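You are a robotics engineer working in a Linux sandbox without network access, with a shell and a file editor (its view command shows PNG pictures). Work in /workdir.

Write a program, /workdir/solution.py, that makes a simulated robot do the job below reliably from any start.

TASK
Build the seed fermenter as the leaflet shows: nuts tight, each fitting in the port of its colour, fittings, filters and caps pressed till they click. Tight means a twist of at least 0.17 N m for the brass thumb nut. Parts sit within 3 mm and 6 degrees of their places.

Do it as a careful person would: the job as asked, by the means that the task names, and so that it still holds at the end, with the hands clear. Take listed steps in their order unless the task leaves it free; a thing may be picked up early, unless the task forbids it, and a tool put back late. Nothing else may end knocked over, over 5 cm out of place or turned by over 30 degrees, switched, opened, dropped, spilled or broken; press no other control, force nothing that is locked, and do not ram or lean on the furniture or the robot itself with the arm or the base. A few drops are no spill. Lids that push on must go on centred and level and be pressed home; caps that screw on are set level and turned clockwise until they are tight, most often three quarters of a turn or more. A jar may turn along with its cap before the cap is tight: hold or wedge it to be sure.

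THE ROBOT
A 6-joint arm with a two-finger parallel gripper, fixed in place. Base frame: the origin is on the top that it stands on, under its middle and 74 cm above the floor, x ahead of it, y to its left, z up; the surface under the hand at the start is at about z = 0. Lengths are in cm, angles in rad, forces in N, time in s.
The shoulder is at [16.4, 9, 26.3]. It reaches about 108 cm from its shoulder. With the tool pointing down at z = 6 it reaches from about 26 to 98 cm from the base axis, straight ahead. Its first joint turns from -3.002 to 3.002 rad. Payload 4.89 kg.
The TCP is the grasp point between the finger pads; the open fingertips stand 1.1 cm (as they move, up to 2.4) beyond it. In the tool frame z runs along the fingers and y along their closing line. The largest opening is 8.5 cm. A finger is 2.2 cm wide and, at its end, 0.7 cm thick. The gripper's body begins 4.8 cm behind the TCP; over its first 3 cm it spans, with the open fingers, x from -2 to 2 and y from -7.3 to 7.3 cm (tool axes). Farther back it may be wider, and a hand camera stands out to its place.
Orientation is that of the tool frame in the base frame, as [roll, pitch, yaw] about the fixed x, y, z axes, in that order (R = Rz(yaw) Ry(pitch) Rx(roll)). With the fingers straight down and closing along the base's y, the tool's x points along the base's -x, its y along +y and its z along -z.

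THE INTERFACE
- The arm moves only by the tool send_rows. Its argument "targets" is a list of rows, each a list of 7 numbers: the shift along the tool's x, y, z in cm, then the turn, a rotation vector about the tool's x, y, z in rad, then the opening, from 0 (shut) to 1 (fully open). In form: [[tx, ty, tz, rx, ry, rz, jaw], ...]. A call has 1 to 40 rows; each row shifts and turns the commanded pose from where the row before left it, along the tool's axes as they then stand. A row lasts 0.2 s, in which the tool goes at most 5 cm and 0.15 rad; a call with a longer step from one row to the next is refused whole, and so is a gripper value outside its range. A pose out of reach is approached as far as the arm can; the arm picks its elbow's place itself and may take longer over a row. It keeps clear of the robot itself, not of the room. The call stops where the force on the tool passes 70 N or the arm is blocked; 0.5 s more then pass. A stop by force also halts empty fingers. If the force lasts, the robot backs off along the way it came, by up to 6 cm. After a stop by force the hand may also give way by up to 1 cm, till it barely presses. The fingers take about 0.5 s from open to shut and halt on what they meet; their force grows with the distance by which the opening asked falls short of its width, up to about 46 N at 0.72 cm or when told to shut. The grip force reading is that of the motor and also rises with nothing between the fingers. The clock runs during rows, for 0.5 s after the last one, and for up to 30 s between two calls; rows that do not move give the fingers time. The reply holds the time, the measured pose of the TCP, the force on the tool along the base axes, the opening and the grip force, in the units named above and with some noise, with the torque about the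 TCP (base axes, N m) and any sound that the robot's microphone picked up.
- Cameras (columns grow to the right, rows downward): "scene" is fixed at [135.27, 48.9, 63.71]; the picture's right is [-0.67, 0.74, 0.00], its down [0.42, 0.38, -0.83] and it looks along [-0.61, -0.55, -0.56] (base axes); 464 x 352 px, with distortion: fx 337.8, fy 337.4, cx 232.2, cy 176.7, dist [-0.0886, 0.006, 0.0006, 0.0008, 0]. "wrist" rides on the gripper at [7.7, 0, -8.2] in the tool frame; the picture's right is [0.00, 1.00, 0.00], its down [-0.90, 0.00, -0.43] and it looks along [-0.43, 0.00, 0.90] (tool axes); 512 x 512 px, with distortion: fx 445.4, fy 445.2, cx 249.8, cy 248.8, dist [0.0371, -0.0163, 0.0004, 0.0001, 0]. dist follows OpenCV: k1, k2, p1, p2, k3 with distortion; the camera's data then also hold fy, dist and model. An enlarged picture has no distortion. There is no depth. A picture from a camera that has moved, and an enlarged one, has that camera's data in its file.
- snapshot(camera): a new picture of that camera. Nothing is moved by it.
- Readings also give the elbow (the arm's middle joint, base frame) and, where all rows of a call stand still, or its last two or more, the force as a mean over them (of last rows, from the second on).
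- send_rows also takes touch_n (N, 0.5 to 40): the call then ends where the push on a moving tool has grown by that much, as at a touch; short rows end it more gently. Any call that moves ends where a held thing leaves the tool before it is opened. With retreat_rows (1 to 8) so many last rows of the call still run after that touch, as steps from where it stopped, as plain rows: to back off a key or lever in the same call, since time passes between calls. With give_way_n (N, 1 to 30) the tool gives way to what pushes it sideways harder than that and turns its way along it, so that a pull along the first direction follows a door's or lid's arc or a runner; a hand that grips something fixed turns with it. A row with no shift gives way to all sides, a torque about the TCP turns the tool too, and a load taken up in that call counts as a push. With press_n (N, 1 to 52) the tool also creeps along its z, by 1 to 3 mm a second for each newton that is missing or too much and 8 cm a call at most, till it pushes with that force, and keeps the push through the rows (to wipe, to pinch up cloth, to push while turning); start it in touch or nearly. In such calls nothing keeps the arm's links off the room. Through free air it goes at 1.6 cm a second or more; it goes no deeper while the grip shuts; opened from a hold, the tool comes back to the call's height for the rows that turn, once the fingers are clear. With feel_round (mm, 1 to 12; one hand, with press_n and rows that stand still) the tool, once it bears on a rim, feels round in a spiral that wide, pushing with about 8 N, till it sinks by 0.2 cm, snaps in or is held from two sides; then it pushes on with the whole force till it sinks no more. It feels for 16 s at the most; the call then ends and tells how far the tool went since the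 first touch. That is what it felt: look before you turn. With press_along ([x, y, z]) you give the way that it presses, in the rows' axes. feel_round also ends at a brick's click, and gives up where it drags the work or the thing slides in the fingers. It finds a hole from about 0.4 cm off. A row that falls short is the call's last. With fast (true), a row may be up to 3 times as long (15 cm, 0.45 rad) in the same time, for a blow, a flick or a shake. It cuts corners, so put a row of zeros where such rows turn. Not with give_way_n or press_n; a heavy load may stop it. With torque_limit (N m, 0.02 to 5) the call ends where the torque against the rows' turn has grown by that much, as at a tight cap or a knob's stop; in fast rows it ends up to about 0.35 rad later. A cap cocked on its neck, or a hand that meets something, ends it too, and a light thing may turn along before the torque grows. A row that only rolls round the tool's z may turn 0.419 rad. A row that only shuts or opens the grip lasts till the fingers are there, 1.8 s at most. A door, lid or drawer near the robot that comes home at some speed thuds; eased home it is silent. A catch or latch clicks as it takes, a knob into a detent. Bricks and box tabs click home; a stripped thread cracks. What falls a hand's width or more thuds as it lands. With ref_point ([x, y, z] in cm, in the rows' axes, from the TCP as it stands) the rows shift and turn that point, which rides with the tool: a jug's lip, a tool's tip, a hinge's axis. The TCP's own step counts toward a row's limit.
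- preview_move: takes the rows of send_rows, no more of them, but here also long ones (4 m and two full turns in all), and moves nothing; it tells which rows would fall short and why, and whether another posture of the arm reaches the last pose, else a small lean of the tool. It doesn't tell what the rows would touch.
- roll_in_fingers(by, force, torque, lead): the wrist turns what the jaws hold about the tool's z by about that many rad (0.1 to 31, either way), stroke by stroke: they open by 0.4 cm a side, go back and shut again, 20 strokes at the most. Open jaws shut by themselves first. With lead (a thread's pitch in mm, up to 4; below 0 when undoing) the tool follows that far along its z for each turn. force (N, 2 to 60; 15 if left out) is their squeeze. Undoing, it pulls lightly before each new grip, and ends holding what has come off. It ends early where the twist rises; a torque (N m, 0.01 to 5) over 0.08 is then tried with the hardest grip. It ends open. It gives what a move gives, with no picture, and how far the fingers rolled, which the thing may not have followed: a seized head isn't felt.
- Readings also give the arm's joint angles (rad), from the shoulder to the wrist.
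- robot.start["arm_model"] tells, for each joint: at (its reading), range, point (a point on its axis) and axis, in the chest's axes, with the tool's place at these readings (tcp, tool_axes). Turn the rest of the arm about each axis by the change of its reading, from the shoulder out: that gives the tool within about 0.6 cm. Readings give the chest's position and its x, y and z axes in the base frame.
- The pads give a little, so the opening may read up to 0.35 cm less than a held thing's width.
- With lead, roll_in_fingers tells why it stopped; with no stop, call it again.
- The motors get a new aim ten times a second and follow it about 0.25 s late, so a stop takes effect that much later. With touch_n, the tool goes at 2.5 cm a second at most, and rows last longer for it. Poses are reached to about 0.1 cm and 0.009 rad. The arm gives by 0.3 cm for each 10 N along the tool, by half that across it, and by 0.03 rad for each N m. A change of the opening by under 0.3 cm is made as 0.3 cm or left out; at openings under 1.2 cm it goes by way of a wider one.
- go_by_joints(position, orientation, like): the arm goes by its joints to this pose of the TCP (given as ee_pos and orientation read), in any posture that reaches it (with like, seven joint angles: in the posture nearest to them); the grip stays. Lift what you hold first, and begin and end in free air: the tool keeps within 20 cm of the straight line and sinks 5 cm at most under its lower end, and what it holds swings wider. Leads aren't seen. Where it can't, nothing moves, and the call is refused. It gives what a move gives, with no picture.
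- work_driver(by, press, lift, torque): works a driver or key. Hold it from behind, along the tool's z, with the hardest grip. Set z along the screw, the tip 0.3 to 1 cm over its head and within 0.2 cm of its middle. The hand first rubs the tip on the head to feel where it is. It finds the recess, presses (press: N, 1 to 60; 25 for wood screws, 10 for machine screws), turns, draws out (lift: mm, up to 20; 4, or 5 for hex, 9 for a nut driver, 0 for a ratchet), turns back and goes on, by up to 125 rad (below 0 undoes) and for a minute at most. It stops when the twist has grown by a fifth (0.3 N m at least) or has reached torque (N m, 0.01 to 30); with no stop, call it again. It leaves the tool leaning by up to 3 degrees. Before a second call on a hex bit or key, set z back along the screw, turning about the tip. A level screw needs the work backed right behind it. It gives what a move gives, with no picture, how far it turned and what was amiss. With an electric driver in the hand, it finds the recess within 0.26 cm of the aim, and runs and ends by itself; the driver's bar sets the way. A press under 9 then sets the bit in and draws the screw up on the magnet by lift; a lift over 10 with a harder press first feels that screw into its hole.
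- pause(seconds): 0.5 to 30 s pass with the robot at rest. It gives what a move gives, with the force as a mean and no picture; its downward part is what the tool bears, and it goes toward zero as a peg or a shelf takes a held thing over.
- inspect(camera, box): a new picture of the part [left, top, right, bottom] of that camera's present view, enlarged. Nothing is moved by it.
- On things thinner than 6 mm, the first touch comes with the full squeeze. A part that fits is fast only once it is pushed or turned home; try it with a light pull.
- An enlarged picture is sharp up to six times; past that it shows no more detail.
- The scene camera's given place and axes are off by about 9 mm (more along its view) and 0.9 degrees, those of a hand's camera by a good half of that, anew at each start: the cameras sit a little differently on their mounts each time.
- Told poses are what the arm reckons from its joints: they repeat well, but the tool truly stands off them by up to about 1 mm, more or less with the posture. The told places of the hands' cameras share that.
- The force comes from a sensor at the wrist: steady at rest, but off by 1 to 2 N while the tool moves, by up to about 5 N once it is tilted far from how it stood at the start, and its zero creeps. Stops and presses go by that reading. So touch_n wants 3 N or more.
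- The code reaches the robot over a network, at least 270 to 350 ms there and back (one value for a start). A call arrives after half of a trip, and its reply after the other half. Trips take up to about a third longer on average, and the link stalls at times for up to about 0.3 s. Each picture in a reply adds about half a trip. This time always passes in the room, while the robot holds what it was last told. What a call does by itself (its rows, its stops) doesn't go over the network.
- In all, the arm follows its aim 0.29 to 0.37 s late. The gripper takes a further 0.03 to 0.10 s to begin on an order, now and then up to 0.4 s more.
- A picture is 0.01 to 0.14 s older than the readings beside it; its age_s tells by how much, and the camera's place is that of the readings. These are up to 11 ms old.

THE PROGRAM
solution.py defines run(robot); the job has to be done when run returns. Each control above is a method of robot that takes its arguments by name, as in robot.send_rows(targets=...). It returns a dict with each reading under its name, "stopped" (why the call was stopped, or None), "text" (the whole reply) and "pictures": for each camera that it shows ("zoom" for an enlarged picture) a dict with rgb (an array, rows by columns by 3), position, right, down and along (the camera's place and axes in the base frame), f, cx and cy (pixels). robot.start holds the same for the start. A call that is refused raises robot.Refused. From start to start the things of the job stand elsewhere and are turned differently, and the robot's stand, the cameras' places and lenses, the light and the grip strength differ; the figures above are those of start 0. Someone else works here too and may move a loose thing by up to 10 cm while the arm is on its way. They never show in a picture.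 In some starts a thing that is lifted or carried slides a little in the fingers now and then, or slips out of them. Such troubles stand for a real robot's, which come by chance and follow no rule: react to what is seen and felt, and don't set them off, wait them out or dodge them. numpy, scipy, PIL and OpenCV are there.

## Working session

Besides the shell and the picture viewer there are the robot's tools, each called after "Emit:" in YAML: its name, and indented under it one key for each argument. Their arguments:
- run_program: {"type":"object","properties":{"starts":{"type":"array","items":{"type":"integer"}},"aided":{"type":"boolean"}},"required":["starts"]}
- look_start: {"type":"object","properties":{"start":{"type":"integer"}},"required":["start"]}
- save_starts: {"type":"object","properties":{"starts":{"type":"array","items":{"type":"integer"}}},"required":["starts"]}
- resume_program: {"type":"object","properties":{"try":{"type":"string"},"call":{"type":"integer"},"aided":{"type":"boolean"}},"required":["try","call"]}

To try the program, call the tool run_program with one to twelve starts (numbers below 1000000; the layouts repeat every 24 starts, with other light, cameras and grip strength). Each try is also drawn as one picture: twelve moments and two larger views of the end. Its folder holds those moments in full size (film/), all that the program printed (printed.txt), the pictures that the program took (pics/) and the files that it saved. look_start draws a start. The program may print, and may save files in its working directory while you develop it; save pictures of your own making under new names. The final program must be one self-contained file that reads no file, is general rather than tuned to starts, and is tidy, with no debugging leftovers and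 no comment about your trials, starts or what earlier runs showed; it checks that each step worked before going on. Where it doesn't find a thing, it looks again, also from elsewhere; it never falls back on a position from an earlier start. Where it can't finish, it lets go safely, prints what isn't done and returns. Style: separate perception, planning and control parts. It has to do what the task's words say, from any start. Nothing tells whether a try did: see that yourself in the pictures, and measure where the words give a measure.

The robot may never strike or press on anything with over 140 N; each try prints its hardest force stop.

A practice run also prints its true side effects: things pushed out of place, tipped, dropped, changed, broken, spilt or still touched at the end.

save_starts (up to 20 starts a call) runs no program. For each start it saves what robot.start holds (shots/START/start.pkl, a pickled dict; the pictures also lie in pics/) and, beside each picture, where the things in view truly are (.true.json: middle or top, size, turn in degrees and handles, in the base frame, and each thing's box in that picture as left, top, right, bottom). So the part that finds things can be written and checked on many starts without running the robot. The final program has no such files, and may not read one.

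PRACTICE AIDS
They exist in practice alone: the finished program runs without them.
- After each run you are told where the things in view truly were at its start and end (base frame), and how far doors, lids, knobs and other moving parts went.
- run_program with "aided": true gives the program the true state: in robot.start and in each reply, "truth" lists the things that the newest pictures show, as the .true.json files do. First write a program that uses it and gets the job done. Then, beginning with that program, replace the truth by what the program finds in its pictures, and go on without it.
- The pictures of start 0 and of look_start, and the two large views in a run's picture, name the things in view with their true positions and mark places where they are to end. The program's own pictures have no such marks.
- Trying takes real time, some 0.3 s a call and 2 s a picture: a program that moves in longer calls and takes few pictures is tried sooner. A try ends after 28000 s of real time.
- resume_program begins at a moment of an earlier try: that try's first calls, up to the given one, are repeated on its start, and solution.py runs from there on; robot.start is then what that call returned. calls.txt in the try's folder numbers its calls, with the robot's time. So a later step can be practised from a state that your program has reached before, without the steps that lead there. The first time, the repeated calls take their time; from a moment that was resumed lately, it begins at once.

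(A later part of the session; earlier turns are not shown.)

```bash
cd /workdir; cat src/p0_head.py src/p1_parts.py
```

```text
"""Builds the seed fermenter of the leaflet.

The program has five parts: what is known of the parts, perception (their edges are fitted to pictures
of the wrist camera), planning (reach and clearance), control (moves and touches) and the job itself.
Lengths are in cm, angles in rad, forces in N. A pose is a 4 x 4 matrix, in the base frame unless named otherwise.
"""
from dataclasses import dataclass
from functools import cached_property
from itertools import product

import cv2
import numpy as np
from scipy.optimize import linear_sum_assignment
from scipy.spatial.transform import Rotation

UP = np.array([0.0, 0.0, 1.0])
inverse, norm = np.linalg.inv, np.linalg.norm


class Trouble(Exception):
    """A step did not work out."""


class Lost(Trouble):
    """A thing is nowhere to be found."""


class Missing(Trouble):
    """A thing is not where it was last seen."""

    def __init__(self, thing, how='is not where it was'):
        super().__init__(f'the {thing.kind.name} {how}')
        self.thing = thing


def turn(vector):
    return cv2.Rodrigues(np.array(vector, float))[0]


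def turn_between(a, b):
    """Rotation vector, in the base axes, that takes pose a's axes to pose b's."""
    return Rotation.from_matrix(b[:3, :3] @ a[:3, :3].T).as_rotvec()


def frame(position=(0, 0, 0), axes=np.eye(3)):
    pose = np.eye(4)
    pose[:3, :3], pose[:3, 3] = axes, position
    return pose


def upright(position, yaw=0.0):
    return frame(position, turn(yaw * UP))


def moved(pose, shift=(0, 0, 0), spin=(0, 0, 0), pivot=None):
    """The pose turned about the pivot (its own origin if none is given), then shifted."""
    pivot = pose[:3, 3] if pivot is None else pivot
    axes = turn(spin)
    return frame(pivot + axes @ (pose[:3, 3] - pivot) + shift, axes @ pose[:3, :3])


def apply(pose, points):
    return np.asarray(points, float) @ pose[:3, :3].T + pose[:3, 3]


def unit(vector):
    return np.asarray(vector, float) / max(norm(vector), 1e-9)


def polar(radius, angle):
    return radius * np.cos(angle), radius * np.sin(angle)


def wrap(angle, period=2 * np.pi):
    return (angle + period / 2) % period - period / 2


def yaw_of(pose):
    return np.arctan2(pose[1, 0] - pose[0, 1], pose[0, 0] + pose[1, 1])


def levelled(pose):
    """Only the pose's place and turn on the bench."""
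    return upright(pose[:3, 3] * (1, 1, 0), yaw_of(pose))


def lean_of(pose):
    """Rotation vector that stands the pose's z axis upright."""
    return unit(np.cross(pose[:3, 2], UP)) * np.arccos(np.clip(pose[2, 2], -1, 1))


# ------------------------------------------------------------------------------------------------
# The parts
# ------------------------------------------------------------------------------------------------

class Shape:
    """Upright round bodies (x, y, outline of (radius, height)), drawn circles (x, y, z, radius) and straight edges.

    Screens are further bodies that hide what lies behind them but have no edges of their own.
    """

    def __init__(self, bodies, circles=(), lines=(), screens=()):
        self.bodies = [(x, y, np.array(outline, float)) for x, y, outline in bodies]
        self.drawn = len(circles)
        self.circles = list(circles) + [(x, y, z, r) for x, y, outline in self.bodies for r, z in outline]
        self.lines = [(np.array(a, float), np.array(b, float)) for a, b in lines]
        self.cones = np.array([(x, y, *a, *b) for x, y, outline in list(bodies) + list(screens)
                               for a, b in zip(outline, outline[1:]) if b[1] - a[1] > 0.03]).reshape(-1, 6)

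    def outline_edges(self, eye):
        """The straight sides of the bodies, as an eye at this place sees them."""
        for x, y, outline in self.bodies:
            far, toward = np.hypot(eye[0] - x, eye[1] - y), np.arctan2(eye[1] - y, eye[0] - x)
            for (r0, z0), (r1, z1) in zip(outline, outline[1:]):
                if z1 - z0 > 0.2:
                    cosine = (r0 + (r1 - r0) / (z1 - z0) * (eye[2] - z0)) / max(far, 1e-6)
                    for angle in toward + np.arccos(cosine) * np.array([1, -1]) if abs(cosine) < 0.98 else ():
                        yield np.r_[polar(r0, angle), z0] + [x, y, 0], np.r_[polar(r1, angle), z1] + [x, y, 0]

    def edges(self, eye, gap):
        """Points about gap apart, and their tangents, on the edges that an eye at this place can see."""
        points, tangents, lifts = [], [], []
        for index, (x, y, z, r) in enumerate(self.circles):
            a = np.linspace(0, 2 * np.pi, int(np.clip(2 * np.pi * r / gap, 14, 100)), endpoint=False)
            points.append(np.c_[x + r * np.cos(a), y + r * np.sin(a), z + 0 * a])
            tangents.append(np.c_[-np.sin(a), np.cos(a), 0 * a])
            lifts.append(np.full(len(a), 0.12 * np.sign(eye[2] - z) * (index < self.drawn)))
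        for a, b in self.lines + list(self.outline_edges(eye)):
            count = int(np.clip(norm(b - a) / gap, 1, 40))
            points.append(a + np.outer((np.arange(count) + 0.5) / count, b - a))
            tangents.append(np.tile(unit(b - a), (count, 1)))
            lifts.append(np.zeros(count))
        points, tangents = np.vstack(points), np.vstack(tangents)
        seen = ~self.hides(points + np.outer(np.concatenate(lifts), UP), eye, -0.012)
        return points[seen], tangents[seen]

    def hides(self, points, eye, margin):
        """Which of the points lie behind the shape, grown by the margin, for an eye at this place."""
        x, y, r0, z0, r1, z1 = self.cones.T[:, :, None]
        rx, ry, rz = (eye - points).T
        rz = np.where(abs(rz) < 1e-6, 1e-6, rz)
        dx, dy, z = points[:, 0] - x, points[:, 1] - y, points[:, 2]
        a, b = (z0 - margin - z) / rz, (z1 + margin - z) / rz
        first, last = np.maximum(np.minimum(a, b), 0), np.minimum(np.maximum(a, b), 1)
        nearest = np.clip(-(dx * rx + dy * ry) / np.maximum(rx * rx + ry * ry, 1e-9), first, last)
        inside = np.zeros(dx.shape, bool)
        for t in (nearest, first, last):
            radius = r0 + (r1 - r0) * np.clip((z + t * rz - z0) / (z1 - z0), 0, 1) + margin
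            inside |= np.hypot(dx + t * rx, dy + t * ry) < radius
        return (inside & (first < last)).any(0)


def lathe(outline, circles=(), lines=()):
    """A shape that is round about its z axis; circles are given as (radius, height)."""
    return Shape([(0, 0, outline)], [(0, 0, z, r) for r, z in circles], lines)


def blades(count, *edges):
    return [(turn(angle * UP) @ a, turn(angle * UP) @ b)
            for angle in np.arange(count) * 2 * np.pi / count for a, b in edges]


@dataclass(frozen=True, eq=False)
class Kind:
    """What is known of a part. Heights are in its own frame: from its foot, or from a fitting's shoulder."""
    name: str
    shape: Shape
    colour: str
    patch: tuple             # inner radius, outer radius and height of a face of that colour
    signs: tuple             # circles (radius, height) by which it is spotted from above
    bulk: tuple              # rings (x, y, inner radius, outer radius, bottom, top) that it fills
    width: float = 0.0       # between the fingers
    grip: float = 0.0        # height down to which the fingertips may reach
    wall: float = 0.0        # distance of the grasp from its axis
    rest: float = 0.0        # height of its frame above the bench before it is fitted
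    period: float = 0.0      # turn after which it looks the same; 0 if it is round
    most_lean: int = 180     # in degrees; 90 if it is the same upside down
    waist: tuple = (0, 0)    # heights between which it has that width
    whole: Shape = None      # its shape out of the rack, where more of it shows

    @cached_property
    def bottom(self):
        return min(ring[4] for ring in self.bulk)

    @cached_property
    def top(self):
        return max(ring[5] for ring in self.bulk)

    @cached_property
    def radius(self):
        return max(np.hypot(ring[0], ring[1]) + ring[3] for ring in self.bulk)

    @cached_property
    def is_plain(self):
        """Whether it is nowhere wider than at its waist."""
        return self.radius < self.width / 2 + 0.1

    @cached_property
    def heart(self):
        """The middle of its coloured body."""
        return UP * (np.mean(self.waist) if self.is_plain else self.top / 2)

    @cached_property
    def size(self):
        """Half the length of that body."""
        return max(self.radius, np.ptp(self.waist) / 2)

    @cached_property
    def reach(self):
        """How far it reaches from there."""
        return max(np.hypot(np.hypot(x, y) + r, z - self.heart[2]) for x, y, _, r, *ends in self.bulk for z in ends)

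    @cached_property
    def skin(self):
        """Points all over it, as balls of no size."""
        return np.array([(x + outer * np.cos(angle), y + outer * np.sin(angle), z, 0)
                         for x, y, _, outer, bottom, top in self.bulk
                         for z in np.linspace(bottom, top, int((top - bottom) / 1.5) + 2)
                         for angle in np.linspace(0, 2 * np.pi, int(4 * outer) + 10, endpoint=False)])


def stack(*steps):
    """Bulk of solid cylinders (radius, bottom, top) on the axis."""
    return tuple((0, 0, 0, *step) for step in steps)


STUDS = [polar(6.6, angle) for angle in np.radians([90, 205, 335])]
PORTS = [polar(3.5, angle) for angle in np.radians(np.arange(0, 360, 60))]
COLLAR, SPINDLE_TOP, RIM, POST_TOP, STUD_TOP = 3.9, 11.5, 12.1, 12.7, 15.0
NUT_SEAT, THREAD_PITCH = 14.0, 0.1
PLATE_THICKNESS, BOSS_TOP = 1.2, 3.4
RACK_TOP, RACK_PITCH = 9.15, 4.4

SPINDLE = lathe([(0.3, COLLAR), (0.3, SPINDLE_TOP - 0.11), (0.19, SPINDLE_TOP)])
STUD_OUTLINE = [(0.3, POST_TOP), (0.3, STUD_TOP - 0.1), (0.2, STUD_TOP)]

VESSEL = Kind(
    'vessel',
    Shape([(0, 0, [(8.0, 0.1), (8.0, 2.43), (7.72, 2.75)]), SPINDLE.bodies[0]]
          + [(x, y, [(0.5, 2.75), (0.5, POST_TOP)] + STUD_OUTLINE) for x, y in STUDS],
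          [(0, 0, RIM, 5.08), (0, 0, 3.37, 4.81), (0, 0, COLLAR, 0.77)]),
    'steel', (5.8, 7.6, 2.75), ((8.0, 2.4), (4.81, 3.4)),
    stack((8.0, 0, 3.4), (0.3, 0, SPINDLE_TOP)) + ((0, 0, 4.8, 5.1, 0, RIM),)
    + tuple((x, y, 0, r, 0, top) for x, y in STUDS for r, top in ((0.5, POST_TOP), (0.3, STUD_TOP))),
    period=2 * np.pi)

TURBINE = Kind(
    'turbine',
    lathe([(0.75, 0.03), (0.75, 1.14), (1.49, 1.14), (1.49, 1.26), (0.75, 1.26), (0.75, 2.37)], [(0.333, 2.3)],
          blades(6, *[((0.95, y, 1.64), (2.1, y, 1.64)) for y in (-0.075, 0.075)])),
    'steel', (0.8, 1.4, 1.26), ((0.75, 2.4), (0.35, 2.3), (1.49, 1.26)), stack((0.75, 0, 2.4), (2.1, 0.7, 1.66)),
    width=1.5, grip=1.8, most_lean=90, waist=(1.7, 2.4), period=np.pi / 3)

SLEEVE = Kind(
    'sleeve', lathe([(0.75, 0.05), (0.75, 1.98)], [(0.333, 1.9)]),
    'white', (0.45, 0.7, 2.0), ((0.75, 2.0), (0.35, 1.9)), stack((0.75, 0, 2.0)),
    width=1.5, grip=1.1, most_lean=90, waist=(0, 2.0))

IMPELLER = Kind(
    'impeller',
    lathe([(0.75, 0.03), (0.75, 2.37)], [(0.333, 2.3)],
          blades(3, ((0.8, 0.61, 1.63), (2.2, 0.61, 1.63)), ((0.8, -0.61, 0.77), (2.2, -0.61, 0.77)),
                 ((2.2, -0.61, 0.77), (2.2, 0.61, 1.63)))),
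    'teal', (0.4, 0.75, 2.4), ((0.75, 2.4), (0.35, 2.3)), stack((0.75, 0, 2.4), (2.3, 0.7, 1.7)),
    width=1.5, grip=1.82, most_lean=90, waist=(1.7, 2.4), period=2 * np.pi / 3)

SPINDLE_CAP = Kind(
    'spindle cap', lathe([(0.75, 0.01), (0.75, 1.27), (0.62, 1.4)], [(0.35, 0.05)]),
    'purple', (0, 0.65, 1.4), ((0.75, 1.3),), stack((0.75, 0, 1.4)), width=1.5, grip=0.3, waist=(0, 1.3))

SEAL = Kind(
    'seal ring',
    Shape([], [(0, 0, 0.68, 5.35), (0, 0, 1.1, 5.35), (0, 0, 1.1, 4.3), (0, 0, 0.0, 4.3)],
          screens=[(*polar(4.825, angle), [(0.5, 0.7), (0.5, 1.05)]) for angle in np.radians(np.arange(0, 360, 8))]),
    'red', (4.4, 5.2, 1.15), ((5.35, 1.0), (4.3, 1.1)), ((0, 0, 4.3, 5.35, 0, 1.2),),
    width=1.05, grip=0.25, waist=(0.2, 1.1), wall=4.825)

PLATE = Kind(
    'head plate',
    Shape([(0, 0, [(1.1, PLATE_THICKNESS), (1.1, BOSS_TOP - 0.03)])],
          [(x, y, PLATE_THICKNESS, r) for x, y in PORTS for r in (1.197, 0.77)]
          + [(x, y, PLATE_THICKNESS - 0.08, 0.367) for x, y in STUDS],
          screens=[(0, 0, [(5.8, 0), (5.8, 1.0)])]
          + [(k * x, k * y, [(r, 0), (r, 1.0)]) for x, y in STUDS for k, r in ((0.6, 3.1), (0.85, 1.95), (1, 1.25))]),
    'beige', (1.2, 5.6, PLATE_THICKNESS), ((5.75, PLATE_THICKNESS), (1.1, BOSS_TOP)),
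    stack((5.8, 0, PLATE_THICKNESS), (1.1, 0, BOSS_TOP))
    + tuple((k * x, k * y, 0, r, 0, PLATE_THICKNESS) for x, y in STUDS for k, r in ((0.7, 2.7), (1, 1.25))),
    width=2.2, grip=1.6, waist=(PLATE_THICKNESS, BOSS_TOP), period=2 * np.pi)

NUT = Kind(
    'thumb nut', lathe([(0.74, 0), (0.74, 0.6), (1.21, 0.64), (1.185, 1.55)], [(0.356, 1.64), (0.356, 0.08)]),
    'brass', (0.45, 1.1, 1.65), ((1.2, 1.55), (0.36, 1.63)), stack((0.7, 0, 0.6), (1.2, 0.6, 1.7)),
    width=2.4, grip=0.5, waist=(0.6, 1.6))


def fitting(name, colour, shaft, head, stem=None):
    """A fitting with a coloured head of this height on a shaft (its outline), and a stem (radius, height) on top."""
    outline = [(0.84, 0.01), (0.84, head - 0.1)]
    bulk = ((0.6, shaft[0][1], 0), (0.85, 0, head))
    if stem:
        outline += [(stem[0], head), (stem[0], head + stem[1] - 0.08)]
        bulk += ((stem[0], head, head + stem[1]),)
    return Kind(name, lathe(outline), colour, (0.55, 0.8, head), ((0.85, head - 0.1),), stack(*bulk), width=1.7,
                grip=max(head - 1.9, 0.6), rest=RACK_TOP, waist=(0, head), whole=lathe(shaft + [(0.6, 0)] + outline))


PLUG = [(0.6, -1.2)]
BUNG = fitting('blanking bung', 'black', PLUG, 2.4)
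ACIDITY_PROBE = fitting('acidity probe', 'red', [(0.4, -8.1), (0.6, -7.42)], 3.0, (0.5, 0.92))
OXYGEN_PROBE = fitting('oxygen probe', 'blue', [(0.42, -8.1), (0.6, -7.92)], 3.0, (0.5, 0.92))
SENSOR = fitting('temperature sensor', 'yellow', [(0.25, -7.9), (0.25, -1.25)] + PLUG, 2.6, (0.5, 0.92))
SPARGER = fitting('air sparger', 'green', [(0.45, -8.3), (0.45, -6.9), (0.3, -6.8), (0.3, -1.25)] + PLUG, 4.0, (0.3, 1.03))
SAMPLE_PIPE = fitting('sample pipe', 'orange', [(0.3, -8.3), (0.3, -1.25)] + PLUG, 3.0, (0.3, 1.03))
PORT_FITTINGS = (BUNG, ACIDITY_PROBE, OXYGEN_PROBE, SENSOR, SPARGER, SAMPLE_PIPE)

FINNED = ([(0.8, 0.03)]
          + [(r, 0.5 + 0.5 * fin + dz) for fin in range(8) for r, dz in ((0.8, 0), (1.09, 0), (1.09, 0.16), (0.8, 0.16))]
          + [(0.8, 4.5), (0.3, 4.6), (0.3, 5.5)])
CONDENSER = Kind(
    'condenser', lathe(FINNED), 'steel', (0.35, 1.0, 4.4), ((1.09, 4.15), (0.8, 4.5), (0.3, 5.5)),
    stack((0.5, -1.2, 0), (1.1, 0, 4.6), (0.3, 4.6, 5.6)), width=2.2, grip=2.0, rest=RACK_TOP, waist=(0.5, 4.2),
    whole=lathe([(0.5, -1.2), (0.5, 0)] + FINNED))


def air_filter(name, colour, neck, radius, face):
    shape = lathe([(neck, 0.03), (neck, 1.18), (radius, 1.18), (radius, 1.9), (0.28, 2.06), (0.28, 2.9)],
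                  [(face, 2.06), (0.42, 2.06), (0.33, 0.05)])
    return Kind(name, shape, colour, (face, radius, 2.0), ((radius, 1.9),),
                stack((neck, 0, 1.1), (radius, 1.0, 2.1), (0.3, 2.1, 3.0)), width=2 * radius, grip=0.8,
                waist=(1.15, 1.95))


INLET_FILTER = air_filter('inlet filter', 'green', 0.655, 1.3, 1.0)
EXHAUST_FILTER = air_filter('exhaust filter', 'white', 0.7, 1.7, 1.375)
SAMPLE_CAP = Kind(
    'sample cap', lathe([(0.705, 0), (0.705, 1.48), (0.54, 1.63)], [(0.35, 0.05)]),
    'orange', (0, 0.6, 1.6), ((0.7, 1.45),), stack((0.7, 0, 1.6)), width=1.4, grip=0.4, waist=(0, 1.5))

RACK = Kind(
    'rack', Shape([], screens=[(x, 0, [(1.4, RACK_TOP - 1), (1.4, RACK_TOP - 0.05)]) for x in np.arange(-14, 15, 2.0)]),
    'black', (0, 0, 0), (),
    tuple((x, 0, 0, r, 0, top) for x in np.arange(-14, 15, 2.0) for r, top in ((2.4, RACK_TOP), (4.0, 1.0))))

ALL_PARTS = (VESSEL, PLATE, SEAL, IMPELLER, SPINDLE_CAP, *PORT_FITTINGS[1:], CONDENSER, BUNG,
             INLET_FILTER, SAMPLE_CAP, NUT, NUT, NUT, EXHAUST_FILTER, SLEEVE, TURBINE)


@dataclass(eq=False)
class Thing:
    """One part in the room. Its pose is None while its place is not known."""
    kind: Kind
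    pose: np.ndarray = None
    mounted: bool = False
    slot: np.ndarray = None       # where it hung in the rack
    last_seen: np.ndarray = None  # where on the bench it was before it went astray

    @property
    def middle(self):
        return apply(self.pose, (0, 0, (max(self.kind.bottom, 0) + self.kind.top) / 2))

    @property
    def highest(self):
        return apply(self.pose, self.kind.skin[:, :3])[:, 2].max()

    @property
    def lowest(self):
        return apply(self.pose, self.kind.skin[:, :3])[:, 2].min()

    @property
    def leans(self):
        return self.pose[2, 2] < np.cos(0.1)

    @property
    def hangs(self):
        return bool(self.kind.rest) and not self.leans and abs(self.pose[2, 3] - RACK_TOP) < 1

    @property
    def shape(self):
        return self.kind.whole if self.kind.whole and self.leans else self.kind.shape

    def gaps(self, balls):
        """The gap between the thing and each of these balls (x, y, z, radius); for far ones, a lower bound."""
        kind = self.kind
        local = (balls[:, :3] - self.pose[:3, 3]) @ self.pose[:3, :3]
        gaps = norm(local, axis=1) - np.hypot(kind.radius, max(kind.top, -kind.bottom))
        near = gaps - balls[:, 3] < 4
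        if near.any():
            x, y, inner, outer, bottom, top = np.array(kind.bulk).T[:, :, None]
            px, py, pz = local[near].T
            far = np.hypot(px - x, py - y)
            across, along = np.maximum(inner - far, far - outer), np.maximum(bottom - pz, pz - top)
            gaps[near] = (np.hypot(np.maximum(across, 0), np.maximum(along, 0))
                          + np.minimum(np.maximum(across, along), 0)).min(0)
        return gaps - balls[:, 3]


@dataclass
class Seat:
    """Where a part belongs: a pose in its holder's frame, and how far above that the two first meet."""
    holder: Thing
    local: np.ndarray
    entry: float

    @property
    def pose(self):
        return self.holder.pose @ self.local

    def height(self, pose):
        return (inverse(self.pose) @ pose)[2, 3]

    def holds(self, pose):
        """Whether a part in this pose is on the seat, however far down it has got."""
        local = inverse(self.pose) @ pose
        return norm(local[:2, 3]) < 0.5 and local[2, 2] > 0.98 and -0.6 < local[2, 3] < max(self.entry - 0.2, 0.3)
```

```bash
cd /workdir; cat src/p2_vision.py
```

```text
# ------------------------------------------------------------------------------------------------
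# Perception
# ------------------------------------------------------------------------------------------------

GOOD_FIT, SURE_FIT = 0.35, 0.6
CAMERA_PITCH = np.radians(25.5)
MOUNT = frame((7.69, 0, -8.16), turn((0, -CAMERA_PITCH, 0)) @ turn(np.pi / 2 * UP))
HUES = {'red': (3, 9, 0.45), 'orange': (21, 8, 0.45), 'beige': (34, 14, 0.15), 'brass': (42, 12, 0.3),
        'yellow': (47, 10, 0.5), 'green': (132, 25, 0.3), 'teal': (184, 20, 0.25), 'blue': (221, 16, 0.5),
        'purple': (268, 25, 0.25)}


def fingertip(opening):
    """How far the fingertips stand beyond the TCP at this opening."""
    return np.sqrt(5.75 ** 2 - (opening / 2 - 0.57) ** 2) - 3.3


def ramp(value, low, high):
    return np.clip((value - low) / (high - low), 0, 1)


def tint(rgb, colour):
    """For each pixel, given as a multiple of the bench's colour, how much it looks like this colour, from 0 to 1."""
    hue, saturation, value = cv2.split(cv2.cvtColor(rgb.astype(np.float32), cv2.COLOR_RGB2HSV))
    if colour == 'white':
        return ramp(saturation, 0.25, 0.15) * ramp(value, 0.95, 1.2)
    if colour == 'steel':
        return ramp(saturation, 0.3, 0.18) * ramp(value, 0.3, 0.5)
    if colour == 'black':
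        return ramp(value, 0.75, 0.45) * ramp(saturation * value, 0.14, 0.07)
    centre, spread, least = HUES[colour]
    return np.exp(-(wrap(hue - centre, 360) / spread) ** 4) * ramp(saturation, least - 0.08, least + 0.08)


def likeness(rgb, bench, colour):
    """The tint in a light that shows the bench as given. An overexposed channel may be brighter than it reads."""
    return np.maximum(tint(rgb / bench, colour), tint(np.where(rgb > 250, (330, 285, 285), rgb) / bench, colour))


def sample(image, at):
    at = at.astype(np.float32)
    return cv2.remap(image, at[..., 0], at[..., 1], cv2.INTER_LINEAR, borderMode=cv2.BORDER_CONSTANT)


def edge_tensor(rgb, blur):
    """Edge power and its two parts by direction (cos 2a, sin 2a), and the power that mere grain reaches."""
    image = cv2.GaussianBlur(22 * np.sqrt(rgb.astype(np.float32) + 8), (0, 0), blur)
    gx, gy = cv2.Sobel(image, -1, 1, 0, scale=0.125), cv2.Sobel(image, -1, 0, 1, scale=0.125)
    xx, yy, xy = (gx * gx).mean(2), (gy * gy).mean(2), (gx * gy).mean(2)
    grain = max(9 * float(np.percentile((xx + yy)[::3, ::3], 40)), (1.2 / blur) ** 2)
    return np.dstack([xx + yy, xx - yy, 2 * xy]), grain


class View:
    """An undistorted picture of the wrist camera, with the tool's pose and opening when it was taken."""

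    def __init__(self, picture, opening):
        self.rgb, self.opening = picture['rgb'], opening
        self.focal, self.centre = picture['f'], np.array([picture['cx'], picture['cy']])
        self.size = np.array(self.rgb.shape[1::-1])
        axes = Rotation.from_matrix(np.array([picture['right'], picture['down'], picture['along']]).T)
        self.tool = frame(picture['position'], axes.as_matrix()) @ inverse(MOUNT)
        self.tensors = {}

    def pixels(self, in_camera):
        return in_camera[..., :2] / np.maximum(in_camera[..., 2:], 0.1) * self.focal + self.centre

    def tensor(self, blur):
        if blur not in self.tensors:
            self.tensors[blur] = edge_tensor(self.rgb, blur)
        return self.tensors[blur]

    def behind_fingers(self, in_tool, eye):
        """Which points, in the tool frame, the fingers hide from an eye at this place."""
        ray = in_tool - eye
        ray = np.where(abs(ray) < 1e-6, 1e-6, ray)
        half, tip = self.opening / 2, fingertip(self.opening)
        hidden = np.zeros(in_tool.shape[:-1], bool)
        for side in (1, -1):
            for x, outer, end in ((1.18, 1.2, tip + 0.08), (2.0, 3.2, tip - 3.4)):
                a = (np.array([-x, side * (half - 0.03), -8]) - eye) / ray
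                b = (np.array([x, side * (half + outer), end]) - eye) / ray
                hidden |= np.minimum(a, b).max(-1) < np.minimum(np.maximum(a, b).min(-1), 1)
        return hidden


class Sight:
    """A shape's edges in one view.

    place(x) gives the shape's pose in the camera's frame for the unknowns x; veil tells which points, in
    that frame, something else hides.
    """

    def __init__(self, view, shape, place, veil):
        self.view, self.shape, self.place, self.veil = view, shape, place, veil
        self.at = self.normal = self.double = self.scale = self.stretch = self.slope = None

    def linearise(self, x):
        """Projects the edges, and notes how they move with the unknowns. False if too few are in view."""
        pose, view = self.place(x), self.view
        eye = inverse(pose)[:3, 3]
        points, tangents = self.shape.edges(eye, 7 * norm(eye) / view.focal)
        seen = apply(pose, points)
        at = view.pixels(seen)
        keep = (at > 3).all(1) & (at < view.size - 4).all(1) & (seen[:, 2] > 1) & ~self.veil(seen)
        points, self.at, self.scale = points[keep], at[keep], view.focal / seen[keep, 2]
        along = view.pixels(apply(pose, points + 0.01 * tangents[keep])) - self.at
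        self.normal = along[:, ::-1] * [1, -1] / np.maximum(norm(along, axis=1), 1e-9)[:, None]
        self.stretch = norm(along, axis=1) / (0.01 * self.scale)
        self.double = np.c_[self.normal[:, 0] ** 2 - self.normal[:, 1] ** 2, 2 * self.normal.prod(1)]
        self.slope = np.stack([(view.pixels(apply(self.place(x + step), points)) - self.at) / 1e-4
                               for step in 1e-4 * np.eye(len(x))], 2)
        return len(points) >= 10

    def pace(self):
        """How far each edge point moves across its edge, in cm, for a unit of each unknown."""
        return np.einsum('ni,nik->nk', self.normal, self.slope) / self.scale[:, None]

    def agreement(self, steps, width):
        """For each trial step of the unknowns, how well edges of the right direction lie within this width."""
        tensor, grain = self.view.tensor(1.2)
        field = tensor[..., 1:] / (tensor[..., :1] + grain)
        field = cv2.GaussianBlur(field, (0, 0), max(width * np.median(self.scale), 0.5))
        few = slice(None, None, len(self.at) * len(steps) // 500000 + 1)
        return np.concatenate([
            (sample(field, self.at[few] + np.einsum('nik,mk->mni', self.slope[few], part)) * self.double[few])
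            .sum(2).mean(1) for part in np.array_split(steps, len(steps) // 2000 + 1)])

    def offsets(self, width):
        """From each edge point to the picture's best edge within about this width: its distance and its worth."""
        reach = max(2.5 * width * np.median(self.scale), 3)
        tensor, grain = self.view.tensor(1.2 if reach < 16 else 2.4)
        steps = np.linspace(-reach, reach, int(np.clip(3 * reach, 15, 61)))
        across = sample(tensor, self.at[:, None] + steps[None, :, None] * self.normal[:, None])
        strength = np.sqrt(np.maximum((across[..., 1:] * self.double[:, None]).sum(2), 0))
        left, mid, right = strength[:, :-2], strength[:, 1:-1], strength[:, 2:]
        worth = np.where((mid >= left) & (mid > right), mid ** 2 / (across[:, 1:-1, 0] + grain), 0)
        best = np.argmax(worth * np.sqrt(mid) * np.exp(-0.5 * (2.5 * steps[1:-1] / reach) ** 2), 1)
        pick = np.arange(len(best)), best
        curve = np.minimum(left[pick] - 2 * mid[pick] + right[pick], -1e-6)
        pixels = steps[1:-1][best] + np.clip(0.5 * (left[pick] - right[pick]) / curve, -0.5, 0.5) * (steps[1] - steps[0])
        return pixels / self.scale, ramp(worth[pick], 0.25, 0.75)


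def search(sight, x, spans):
    """The best of ever finer grids of the unknowns round x; spans gives the half range of each."""
    x, spans = np.array(x, float), np.array(spans, float)
    count = 12 if np.count_nonzero(spans) < 4 else 6
    for _ in range(4):
        if not sight.linearise(x):
            break
        pace = np.maximum(np.sqrt((sight.pace() ** 2).mean(0)), 1e-6)
        width = max((spans * pace).max() / count, 0.02)
        axes = [np.linspace(-span, span, 2 * int(np.ceil(span * p / width)) + 1) for span, p in zip(spans, pace)]
        steps = np.stack(np.meshgrid(*axes), -1).reshape(-1, len(x))
        x += steps[np.argmax(sight.agreement(steps, 0.7 * width))]
        if width < 0.035:
            break
        spans = np.minimum(spans, 2.5 * width / pace)
    return x


def refine(sights, x, spread, widths=(0.06, 0.04, 0.025, 0.015)):
    """Robust least squares on the edges' offsets, with the unknowns expected within spread of zero.

    Returns the unknowns and the share of the edges that the pictures confirm.
    """
    x, prior, quality = np.array(x, float), np.diag(1 / np.square(spread)), 0.0
    for width in widths:
        usable = [sight for sight in sights if sight.linearise(x)]
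        if not usable:
            return x, 0.0
        pace = np.vstack([sight.pace() for sight in usable])
        gap, worth = np.hstack([sight.offsets(width) for sight in usable])
        limit = np.maximum(width, 1 / np.concatenate([sight.scale for sight in usable]))
        step = np.zeros(len(x))
        for _ in range(4):
            weight = worth / (1 + ((gap - pace @ step) / limit) ** 2) ** 2 / (3 * limit) ** 2
            step = np.linalg.solve(pace.T @ (pace * weight[:, None]) + prior, pace.T @ (weight * gap) - prior @ x)
        x += step
        quality = float(np.mean(worth * (abs(gap - pace @ step) < 1.3 * limit)))
    return x, quality


class Eye:
    """The wrist camera: takes views and fits the parts' shapes to them."""

    CELL = 0.1

    def __init__(self, lens, arm):
        self.arm = arm
        self.focal, self.centre, self.size = lens['f'], np.array([lens['cx'], lens['cy']]), len(lens['rgb'])
        self.mount = MOUNT.copy()
        self.bench = 0.0
        self.bench_colour = np.full(3, 150.0)

    def camera(self, view):
        return view.tool @ self.mount

    def look(self, point=None, radius=None):
        """A view of this radius round the point, or of all that the camera sees."""
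        box = [0, 0, self.size, self.size]
        if point is not None:
            x, y, depth = apply(inverse(self.arm.pose @ self.mount), point)
            depth = max(depth, 1.0)
            half = self.focal * radius / depth * (1 + (x * x + y * y) / depth ** 2)
            half = np.clip(half, self.size / 12, self.size / 2 - 1)
            centre = np.clip(self.centre + self.focal * np.array([x, y]) / depth, half, self.size - 1 - half)
            box = [int(v) for v in (*(centre - half), *(centre + half))]
        view = View(self.arm.call('inspect', camera='wrist', box=box)['pictures']['zoom'], self.arm.opening)
        self.arm.correct(view.tool)
        return view

    def sees(self, view, point, radius):
        """Whether all within this radius of the point is in the view, clear of the fingers."""
        points = apply(inverse(self.camera(view)), point + radius * np.array([(1, 0, 0), (-1, 0, 0), (0, 1, 0), (0, -1, 0)]))
        at = view.pixels(points)
        return (at > 0).all() and (at < view.size).all() and not self.veil(view, ())(points).any()

    def note_bench(self, view):
        """Learns in what colour the light shows the bench, which fills most of this view."""
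        pixels = view.rgb[::4, ::4].reshape(-1, 3).astype(float)
        grey = pixels[(np.ptp(pixels, axis=1) < 0.25 * pixels.max(1)) & (pixels.max(1) > 50)]
        self.bench_colour = np.median(grey if len(grey) > 100 else pixels, 0)

    def veil(self, view, others):
        """A test for points in the camera's frame: do the fingers or these other things hide them?"""
        frames = [(thing.kind, inverse(thing.pose) @ self.camera(view)) for thing in others if thing.pose is not None]

        def hidden(points):
            result = view.behind_fingers(apply(self.mount, points), self.mount[:3, 3])
            for kind, into in frames:
                result |= kind.shape.hides(apply(into, points), into[:3, 3], 0.03)
            return result
        return hidden

    def fit(self, shape, pose, views, spread, spans=None, others=(), axes=np.eye(3), pivot=None, widths=(0.06, 0.04, 0.025, 0.015)):
        """Fits the shape, starting from this pose. Returns its pose and the share of its edges that was found.

        spread tells how far it may be off, spans how far to search: three shifts and three turns along these axes.
        """
        free = np.flatnonzero(spread)

        def posed(x):
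            change = np.zeros(6)
            change[free] = x
            return moved(pose, axes @ change[:3], axes @ change[3:], pivot)

        def sight(view):
            into = inverse(self.camera(view))
            return Sight(view, shape, lambda x: into @ posed(x), self.veil(view, others))

        sights = [sight(view) for view in views]
        x = np.zeros(len(free)) if spans is None else search(sights[0], np.zeros(len(free)), np.array(spans)[free])
        x, quality = refine(sights, x, np.array(spread)[free], widths)
        return posed(x), quality

    def fit_held(self, kind, view, held):
        """Fits a part between the fingers, starting from this pose in the tool frame.

        One view hardly tells how far off a thing is, so the fit that needs the least sliding is preferred:
        none, then sliding by its weight, then any.
        """
        start, pivot, across = view.tool @ held, apply(view.tool, (0, 0, 1.8)), view.tool[:3, 1]
        axes = np.c_[unit(np.cross(across, UP)), across, np.cross(unit(np.cross(across, UP)), across)]
        spin = bool(kind.period) or start[2, 2] < 0.95

        def fit(pose, spread, spans, doubt):
            pose, quality = self.fit(kind.whole or kind.shape, pose, [view], spread, spans, (), axes, pivot)
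            return quality - doubt, pose, quality

        fits = [fit(start, (0.05, 0.03, 0.08, 0.01 if kind.wall else 0.003, 0.03, 0.02 * spin), None, 0)]
        if fits[0][0] < SURE_FIT:
            sags = np.sign(held[1, 3]) * np.array([0, -0.2, -0.4, -0.6]) if kind.wall else [0]
            spins = np.arange(-4, 5) * 0.3 / kind.radius if kind.period else [0]
            turns = (0.3 if kind.wall else 0.005, 0.3, 0.1 * spin)
            for sag, pitch, angle in product(sags, (0, -0.3, 0.3), spins):
                other = moved(start, spin=axes @ (sag, pitch, 0), pivot=pivot) @ upright((0, 0, 0), angle)
                fits += [fit(other, (0.03, 0.05, 1, *turns), (0.1, 0, 0.8, 0.1 * bool(kind.wall), 0.17, 0), 0.05),
                         fit(other, (1, 0.05, 1, *turns), (0.8, 0, 0.8, 0, 0.17, 0), 0.15)]
        return max(fits, key=lambda fit: fit[0])[1:]

    def stood_up(self, pose, view, height):
        """The pose upright, moved along the line of sight to this height."""
        eye = self.camera(view)[:3, 3]
        return upright(eye + (pose[:3, 3] - eye) * (height - eye[2]) / (pose[2, 3] - eye[2]), yaw_of(pose))

    def orient(self, kind, pose, view, others):
        """The pose, turned about its axis as the view best shows it."""
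        into = inverse(self.camera(view))
        sight = Sight(view, kind.shape, lambda x: into @ pose @ upright((0, 0, 0), x[0]), self.veil(view, others))
        steps = np.linspace(-0.09, 0.09, 13)[:, None]
        scores = [(score, yaw + step[0]) for yaw in np.arange(0, kind.period, 0.18) if sight.linearise(np.array([yaw]))
                  for score, step in zip(sight.agreement(steps, 0.08), steps)]
        return pose @ upright((0, 0, 0), max(scores, default=(0, 0))[1])

    def key(self, kind, pose, views):
        """Of the three turns at which a part with three studs or holes nearly fits, the one that the views bear out."""
        poses = [pose @ upright((0, 0, 0), angle) for angle in np.radians([0, 120, 240])]
        for spans in ((1.5, 1.5, 0, 0, 0, 0.2), (0.3, 0.3, 1, 0, 0, 0.05)):
            poses = [self.fit(kind.shape, pose, views, (2, 2, 1, 0.003, 0.003, 0.2), spans,
                              widths=(0.2, 0.1, 0.06, 0.04))[0] for pose in poses]
        return max(poses, key=lambda pose: self.evidence(kind.shape, pose, views, ()))

    def sight_axes(self, view, point):
        """Axes whose z runs along the view's line of sight through the point."""
        return turn(-lean_of(frame(axes=np.outer(unit(point - self.camera(view)[:3, 3]), UP))))

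    def evidence(self, shape, pose, views, others):
        """How much more of the shape's edges these views bear out than chance would."""
        total = 0.0
        for view in views:
            sight = Sight(view, shape, lambda x, view=view: inverse(self.camera(view)) @ pose, self.veil(view, others))
            if sight.linearise(np.zeros(1)):
                gap, worth = sight.offsets(0.03)
                total += (worth * (abs(gap) < np.maximum(0.035, 1.3 / sight.scale)) - GOOD_FIT) @ sight.stretch
        return total

    def attitudes(self, kind, point, view, others):
        """Poses at any lean that fit the view with the part's heart near the point; the best come first."""
        shape, axes, span = kind.whole or kind.shape, self.sight_axes(view, point), min(0.3 + 0.5 * kind.size, 2)
        leans = np.arange(0, 46, 15) if kind.radius > 3 else np.arange(0, kind.most_lean + 1, 30)
        spins = np.arange(0, np.pi / 3 if kind is PLATE else kind.period or 0.1, 0.36)
        starts = [frame(point, turn((*polar(lean, toward), 0))) @ upright((0, 0, 0), spin) @ frame(-kind.heart)
                  for lean, spin in product(np.radians(leans), spins)
                  for toward in np.linspace(0, 2 * np.pi, int(16 * np.sin(lean)) + 1, endpoint=False)]
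        poses = [self.fit(shape, start, [view], (2, 2, 0.5, 0.15, 0.15, 0.3), (span, span, 0, 0, 0, 0.2), others,
                          axes, point, (0.1, 0.06, 0.04))[0] for start in starts]
        return sorted(poses, key=lambda pose: -self.evidence(shape, pose, [view], others))

    def strays(self, view, kind, others):
        """Lines of sight, likeliest first, to things of the kind's colour that stand out from what is around them."""
        camera = self.camera(view)
        size = kind.radius * view.focal * -camera[2, 2] / (camera[2, 3] - self.bench)
        around = cv2.medianBlur(view.rgb, min(int(3 * size) + 10, 127) * 2 + 1) + 20.0
        weight = ramp((abs(view.rgb + 20.0 - around) / around).max(2), 0.06, 0.25).astype(np.float32)
        weight *= likeness(view.rgb, self.bench_colour, kind.colour)
        for other in others:
            known = np.zeros(weight.shape, np.uint8)
            corners = view.pixels(apply(inverse(camera) @ other.pose, other.kind.skin[:, :3]))
            cv2.fillConvexPoly(known, cv2.convexHull(np.clip(corners, -3000, 3000).astype(np.int32)), 1)
            weight *= 1 - cv2.dilate(known, np.ones((5, 5))) * (0.6 if other.kind.radius > 3 else 0.95)
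        score = cv2.GaussianBlur(weight, (0, 0), 0.75 * size)
        peaks = np.argwhere((score >= cv2.dilate(score, np.ones((2 * int(size) + 1,) * 2))) & (score > 0.06))
        return [camera[:3, :3] @ unit(np.r_[(peak[::-1] - view.centre) / view.focal, 1])
                for peak in sorted(peaks, key=lambda peak: -score[tuple(peak)])]

    def calibrate(self, sightings):
        """Finds how the camera truly sits on the hand, from (thing, views) seen from several sides."""
        def posed(index, x):
            change = x[6 + 4 * index:]
            return moved(sightings[index][0].pose, change[:3], change[3] * UP)

        def mounted(x):
            return self.mount @ frame(x[:3], turn(x[3:6]))

        def sight(index, view):
            return Sight(view, sightings[index][0].kind.shape,
                         lambda x: inverse(view.tool @ mounted(x)) @ posed(index, x), self.veil(view, ()))

        spread = np.array([0.5] * 3 + [0.015] * 3 + [1, 1, 0.5, 0.1] * len(sightings))
        rows, gaps = [], []
        for index, (thing, views) in enumerate(sightings):
            for view in views:
                pose, quality = self.fit(thing.kind.shape, thing.pose, [view], (2, 2, 1, 0.02, 0.02, 0.1),
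                                         (1.5, 1.5, 0, 0, 0, 0.05))
                found, model = inverse(self.camera(view)) @ pose, sight(index, view)
                if quality > 0.3:
                    marks = np.array([(x, y, z) for x, y, z, _ in thing.kind.shape.circles])

                    def spots(x, model=model, marks=marks, view=view):
                        return view.pixels(apply(model.place(x), marks)).ravel() / view.focal * 1000
                    start = spots(0 * spread)
                    rows.append(np.array([(spots(step) - start) / 1e-4 for step in 1e-4 * np.eye(len(spread))]).T)
                    gaps.append(view.pixels(apply(found, marks)).ravel() / view.focal * 1000 - start)
        if len(rows) < 4:
            raise Trouble('too few good views to calibrate the camera')
        pace = np.vstack(rows)
        x = np.linalg.solve(pace.T @ pace + np.diag(1 / spread ** 2), pace.T @ np.concatenate(gaps))
        x, quality = refine([sight(index, view) for index, (_, views) in enumerate(sightings) for view in views],
                            x, spread, (0.08, 0.05, 0.03, 0.02, 0.015))
        poses = [posed(index, x) for index in range(len(sightings))]
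        self.mount = mounted(x)
        return poses, quality

    def colour_share(self, view, pose, patch, colour, others=()):
        """How much of a ring-shaped patch (inner radius, outer radius, height) at this pose has the colour."""
        inner, outer, height = patch
        radii, angles = np.meshgrid(np.linspace(inner, outer, 7)[1:-1], np.linspace(0, 6.2, 32))
        points = apply(inverse(self.camera(view)) @ pose, np.c_[(*polar(radii.ravel(), angles.ravel()),
                                                                 np.full(radii.size, height))])
        at = view.pixels(points)
        seen = (at > 0).all(1) & (at < view.size - 1).all(1) & ~self.veil(view, others)(points)
        if seen.sum() < 10:
            return 0.0
        pixels = sample(view.rgb, at[None, seen])
        glare = (pixels.max(2) > 245) & (colour != 'white')
        return float(np.average(likeness(pixels, self.bench_colour, colour), weights=np.where(glare, 0.05, 1)))

    def plan_view(self, view, grid, height):
        """The picture as if seen from straight above, true to scale at this height, and where it is valid."""
        points = apply(inverse(self.camera(view)), np.dstack([grid, np.full(grid.shape[:2], height)]))
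        at = view.pixels(points)
        valid = (at > 1).all(2) & (at < view.size - 2).all(2) & (points[..., 2] > 1)
        return sample(view.rgb, at), cv2.erode(valid.astype(np.float32), np.ones((5, 5)))

    def footprint(self, view):
        """A grid of the places (x, y) on the bench that the view covers."""
        camera = self.camera(view)
        corners = np.array([(0, 0), (1, 0), (0, 1), (1, 1)]) * view.size
        rays = np.c_[(corners - view.centre) / view.focal, np.ones(4)] @ camera[:3, :3].T
        ends = camera[:2, 3] + rays[:, :2] * ((camera[2, 3] - self.bench) / np.maximum(-rays[:, 2], 0.75))[:, None]
        low, high = np.minimum(ends.min(0), camera[:2, 3]), np.maximum(ends.max(0), camera[:2, 3])
        return np.dstack(np.meshgrid(np.arange(low[0], high[0], self.CELL), np.arange(low[1], high[1], self.CELL)))

    def spot(self, view, kind, foot, count=12):
        """The likeliest places in the view for a part of this kind that stands upright at this height."""
        grid = self.footprint(view)

        def disc(radius):
            steps = np.arange(-int(radius / self.CELL) - 3, int(radius / self.CELL) + 4) * self.CELL
            x, y = np.meshgrid(steps, steps)
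            return np.hypot(x, y), np.arctan2(y, x)

        def spread_over(image, kernel):
            return cv2.filter2D(image, cv2.CV_32F, kernel.astype(np.float32), borderType=cv2.BORDER_CONSTANT)

        edges = 0
        for radius, height in kind.signs:
            rgb, valid = self.plan_view(view, grid, foot + height)
            tensor, _ = edge_tensor(rgb, 0.7)
            field = tensor[..., 1:] / (tensor[..., :1] + 16) * valid[..., None]
            far, angle = disc(radius)
            ring = np.exp(-0.5 * ((far - radius) / (0.06 + 0.015 * radius)) ** 2)
            ring /= ring.sum() * len(kind.signs)
            edges += spread_over(field[..., 0], ring * np.cos(2 * angle))
            edges += spread_over(field[..., 1], ring * np.sin(2 * angle))
        inner, outer, height = kind.patch
        rgb, valid = self.plan_view(view, grid, foot + height)
        far, _ = disc(outer)
        face = (far >= inner) & (far <= outer)
        colour = spread_over(likeness(rgb, self.bench_colour, kind.colour) * valid, face / face.sum())
        score = (np.maximum(edges, 0) + 0.1) * colour
        peaks = np.argwhere((score >= cv2.dilate(score, np.ones((15, 15)))) & (score > 0.22))
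        peaks = sorted(peaks, key=lambda peak: -score[tuple(peak)])[:count]
        return [np.r_[grid[row, column], foot] for row, column in peaks]
```

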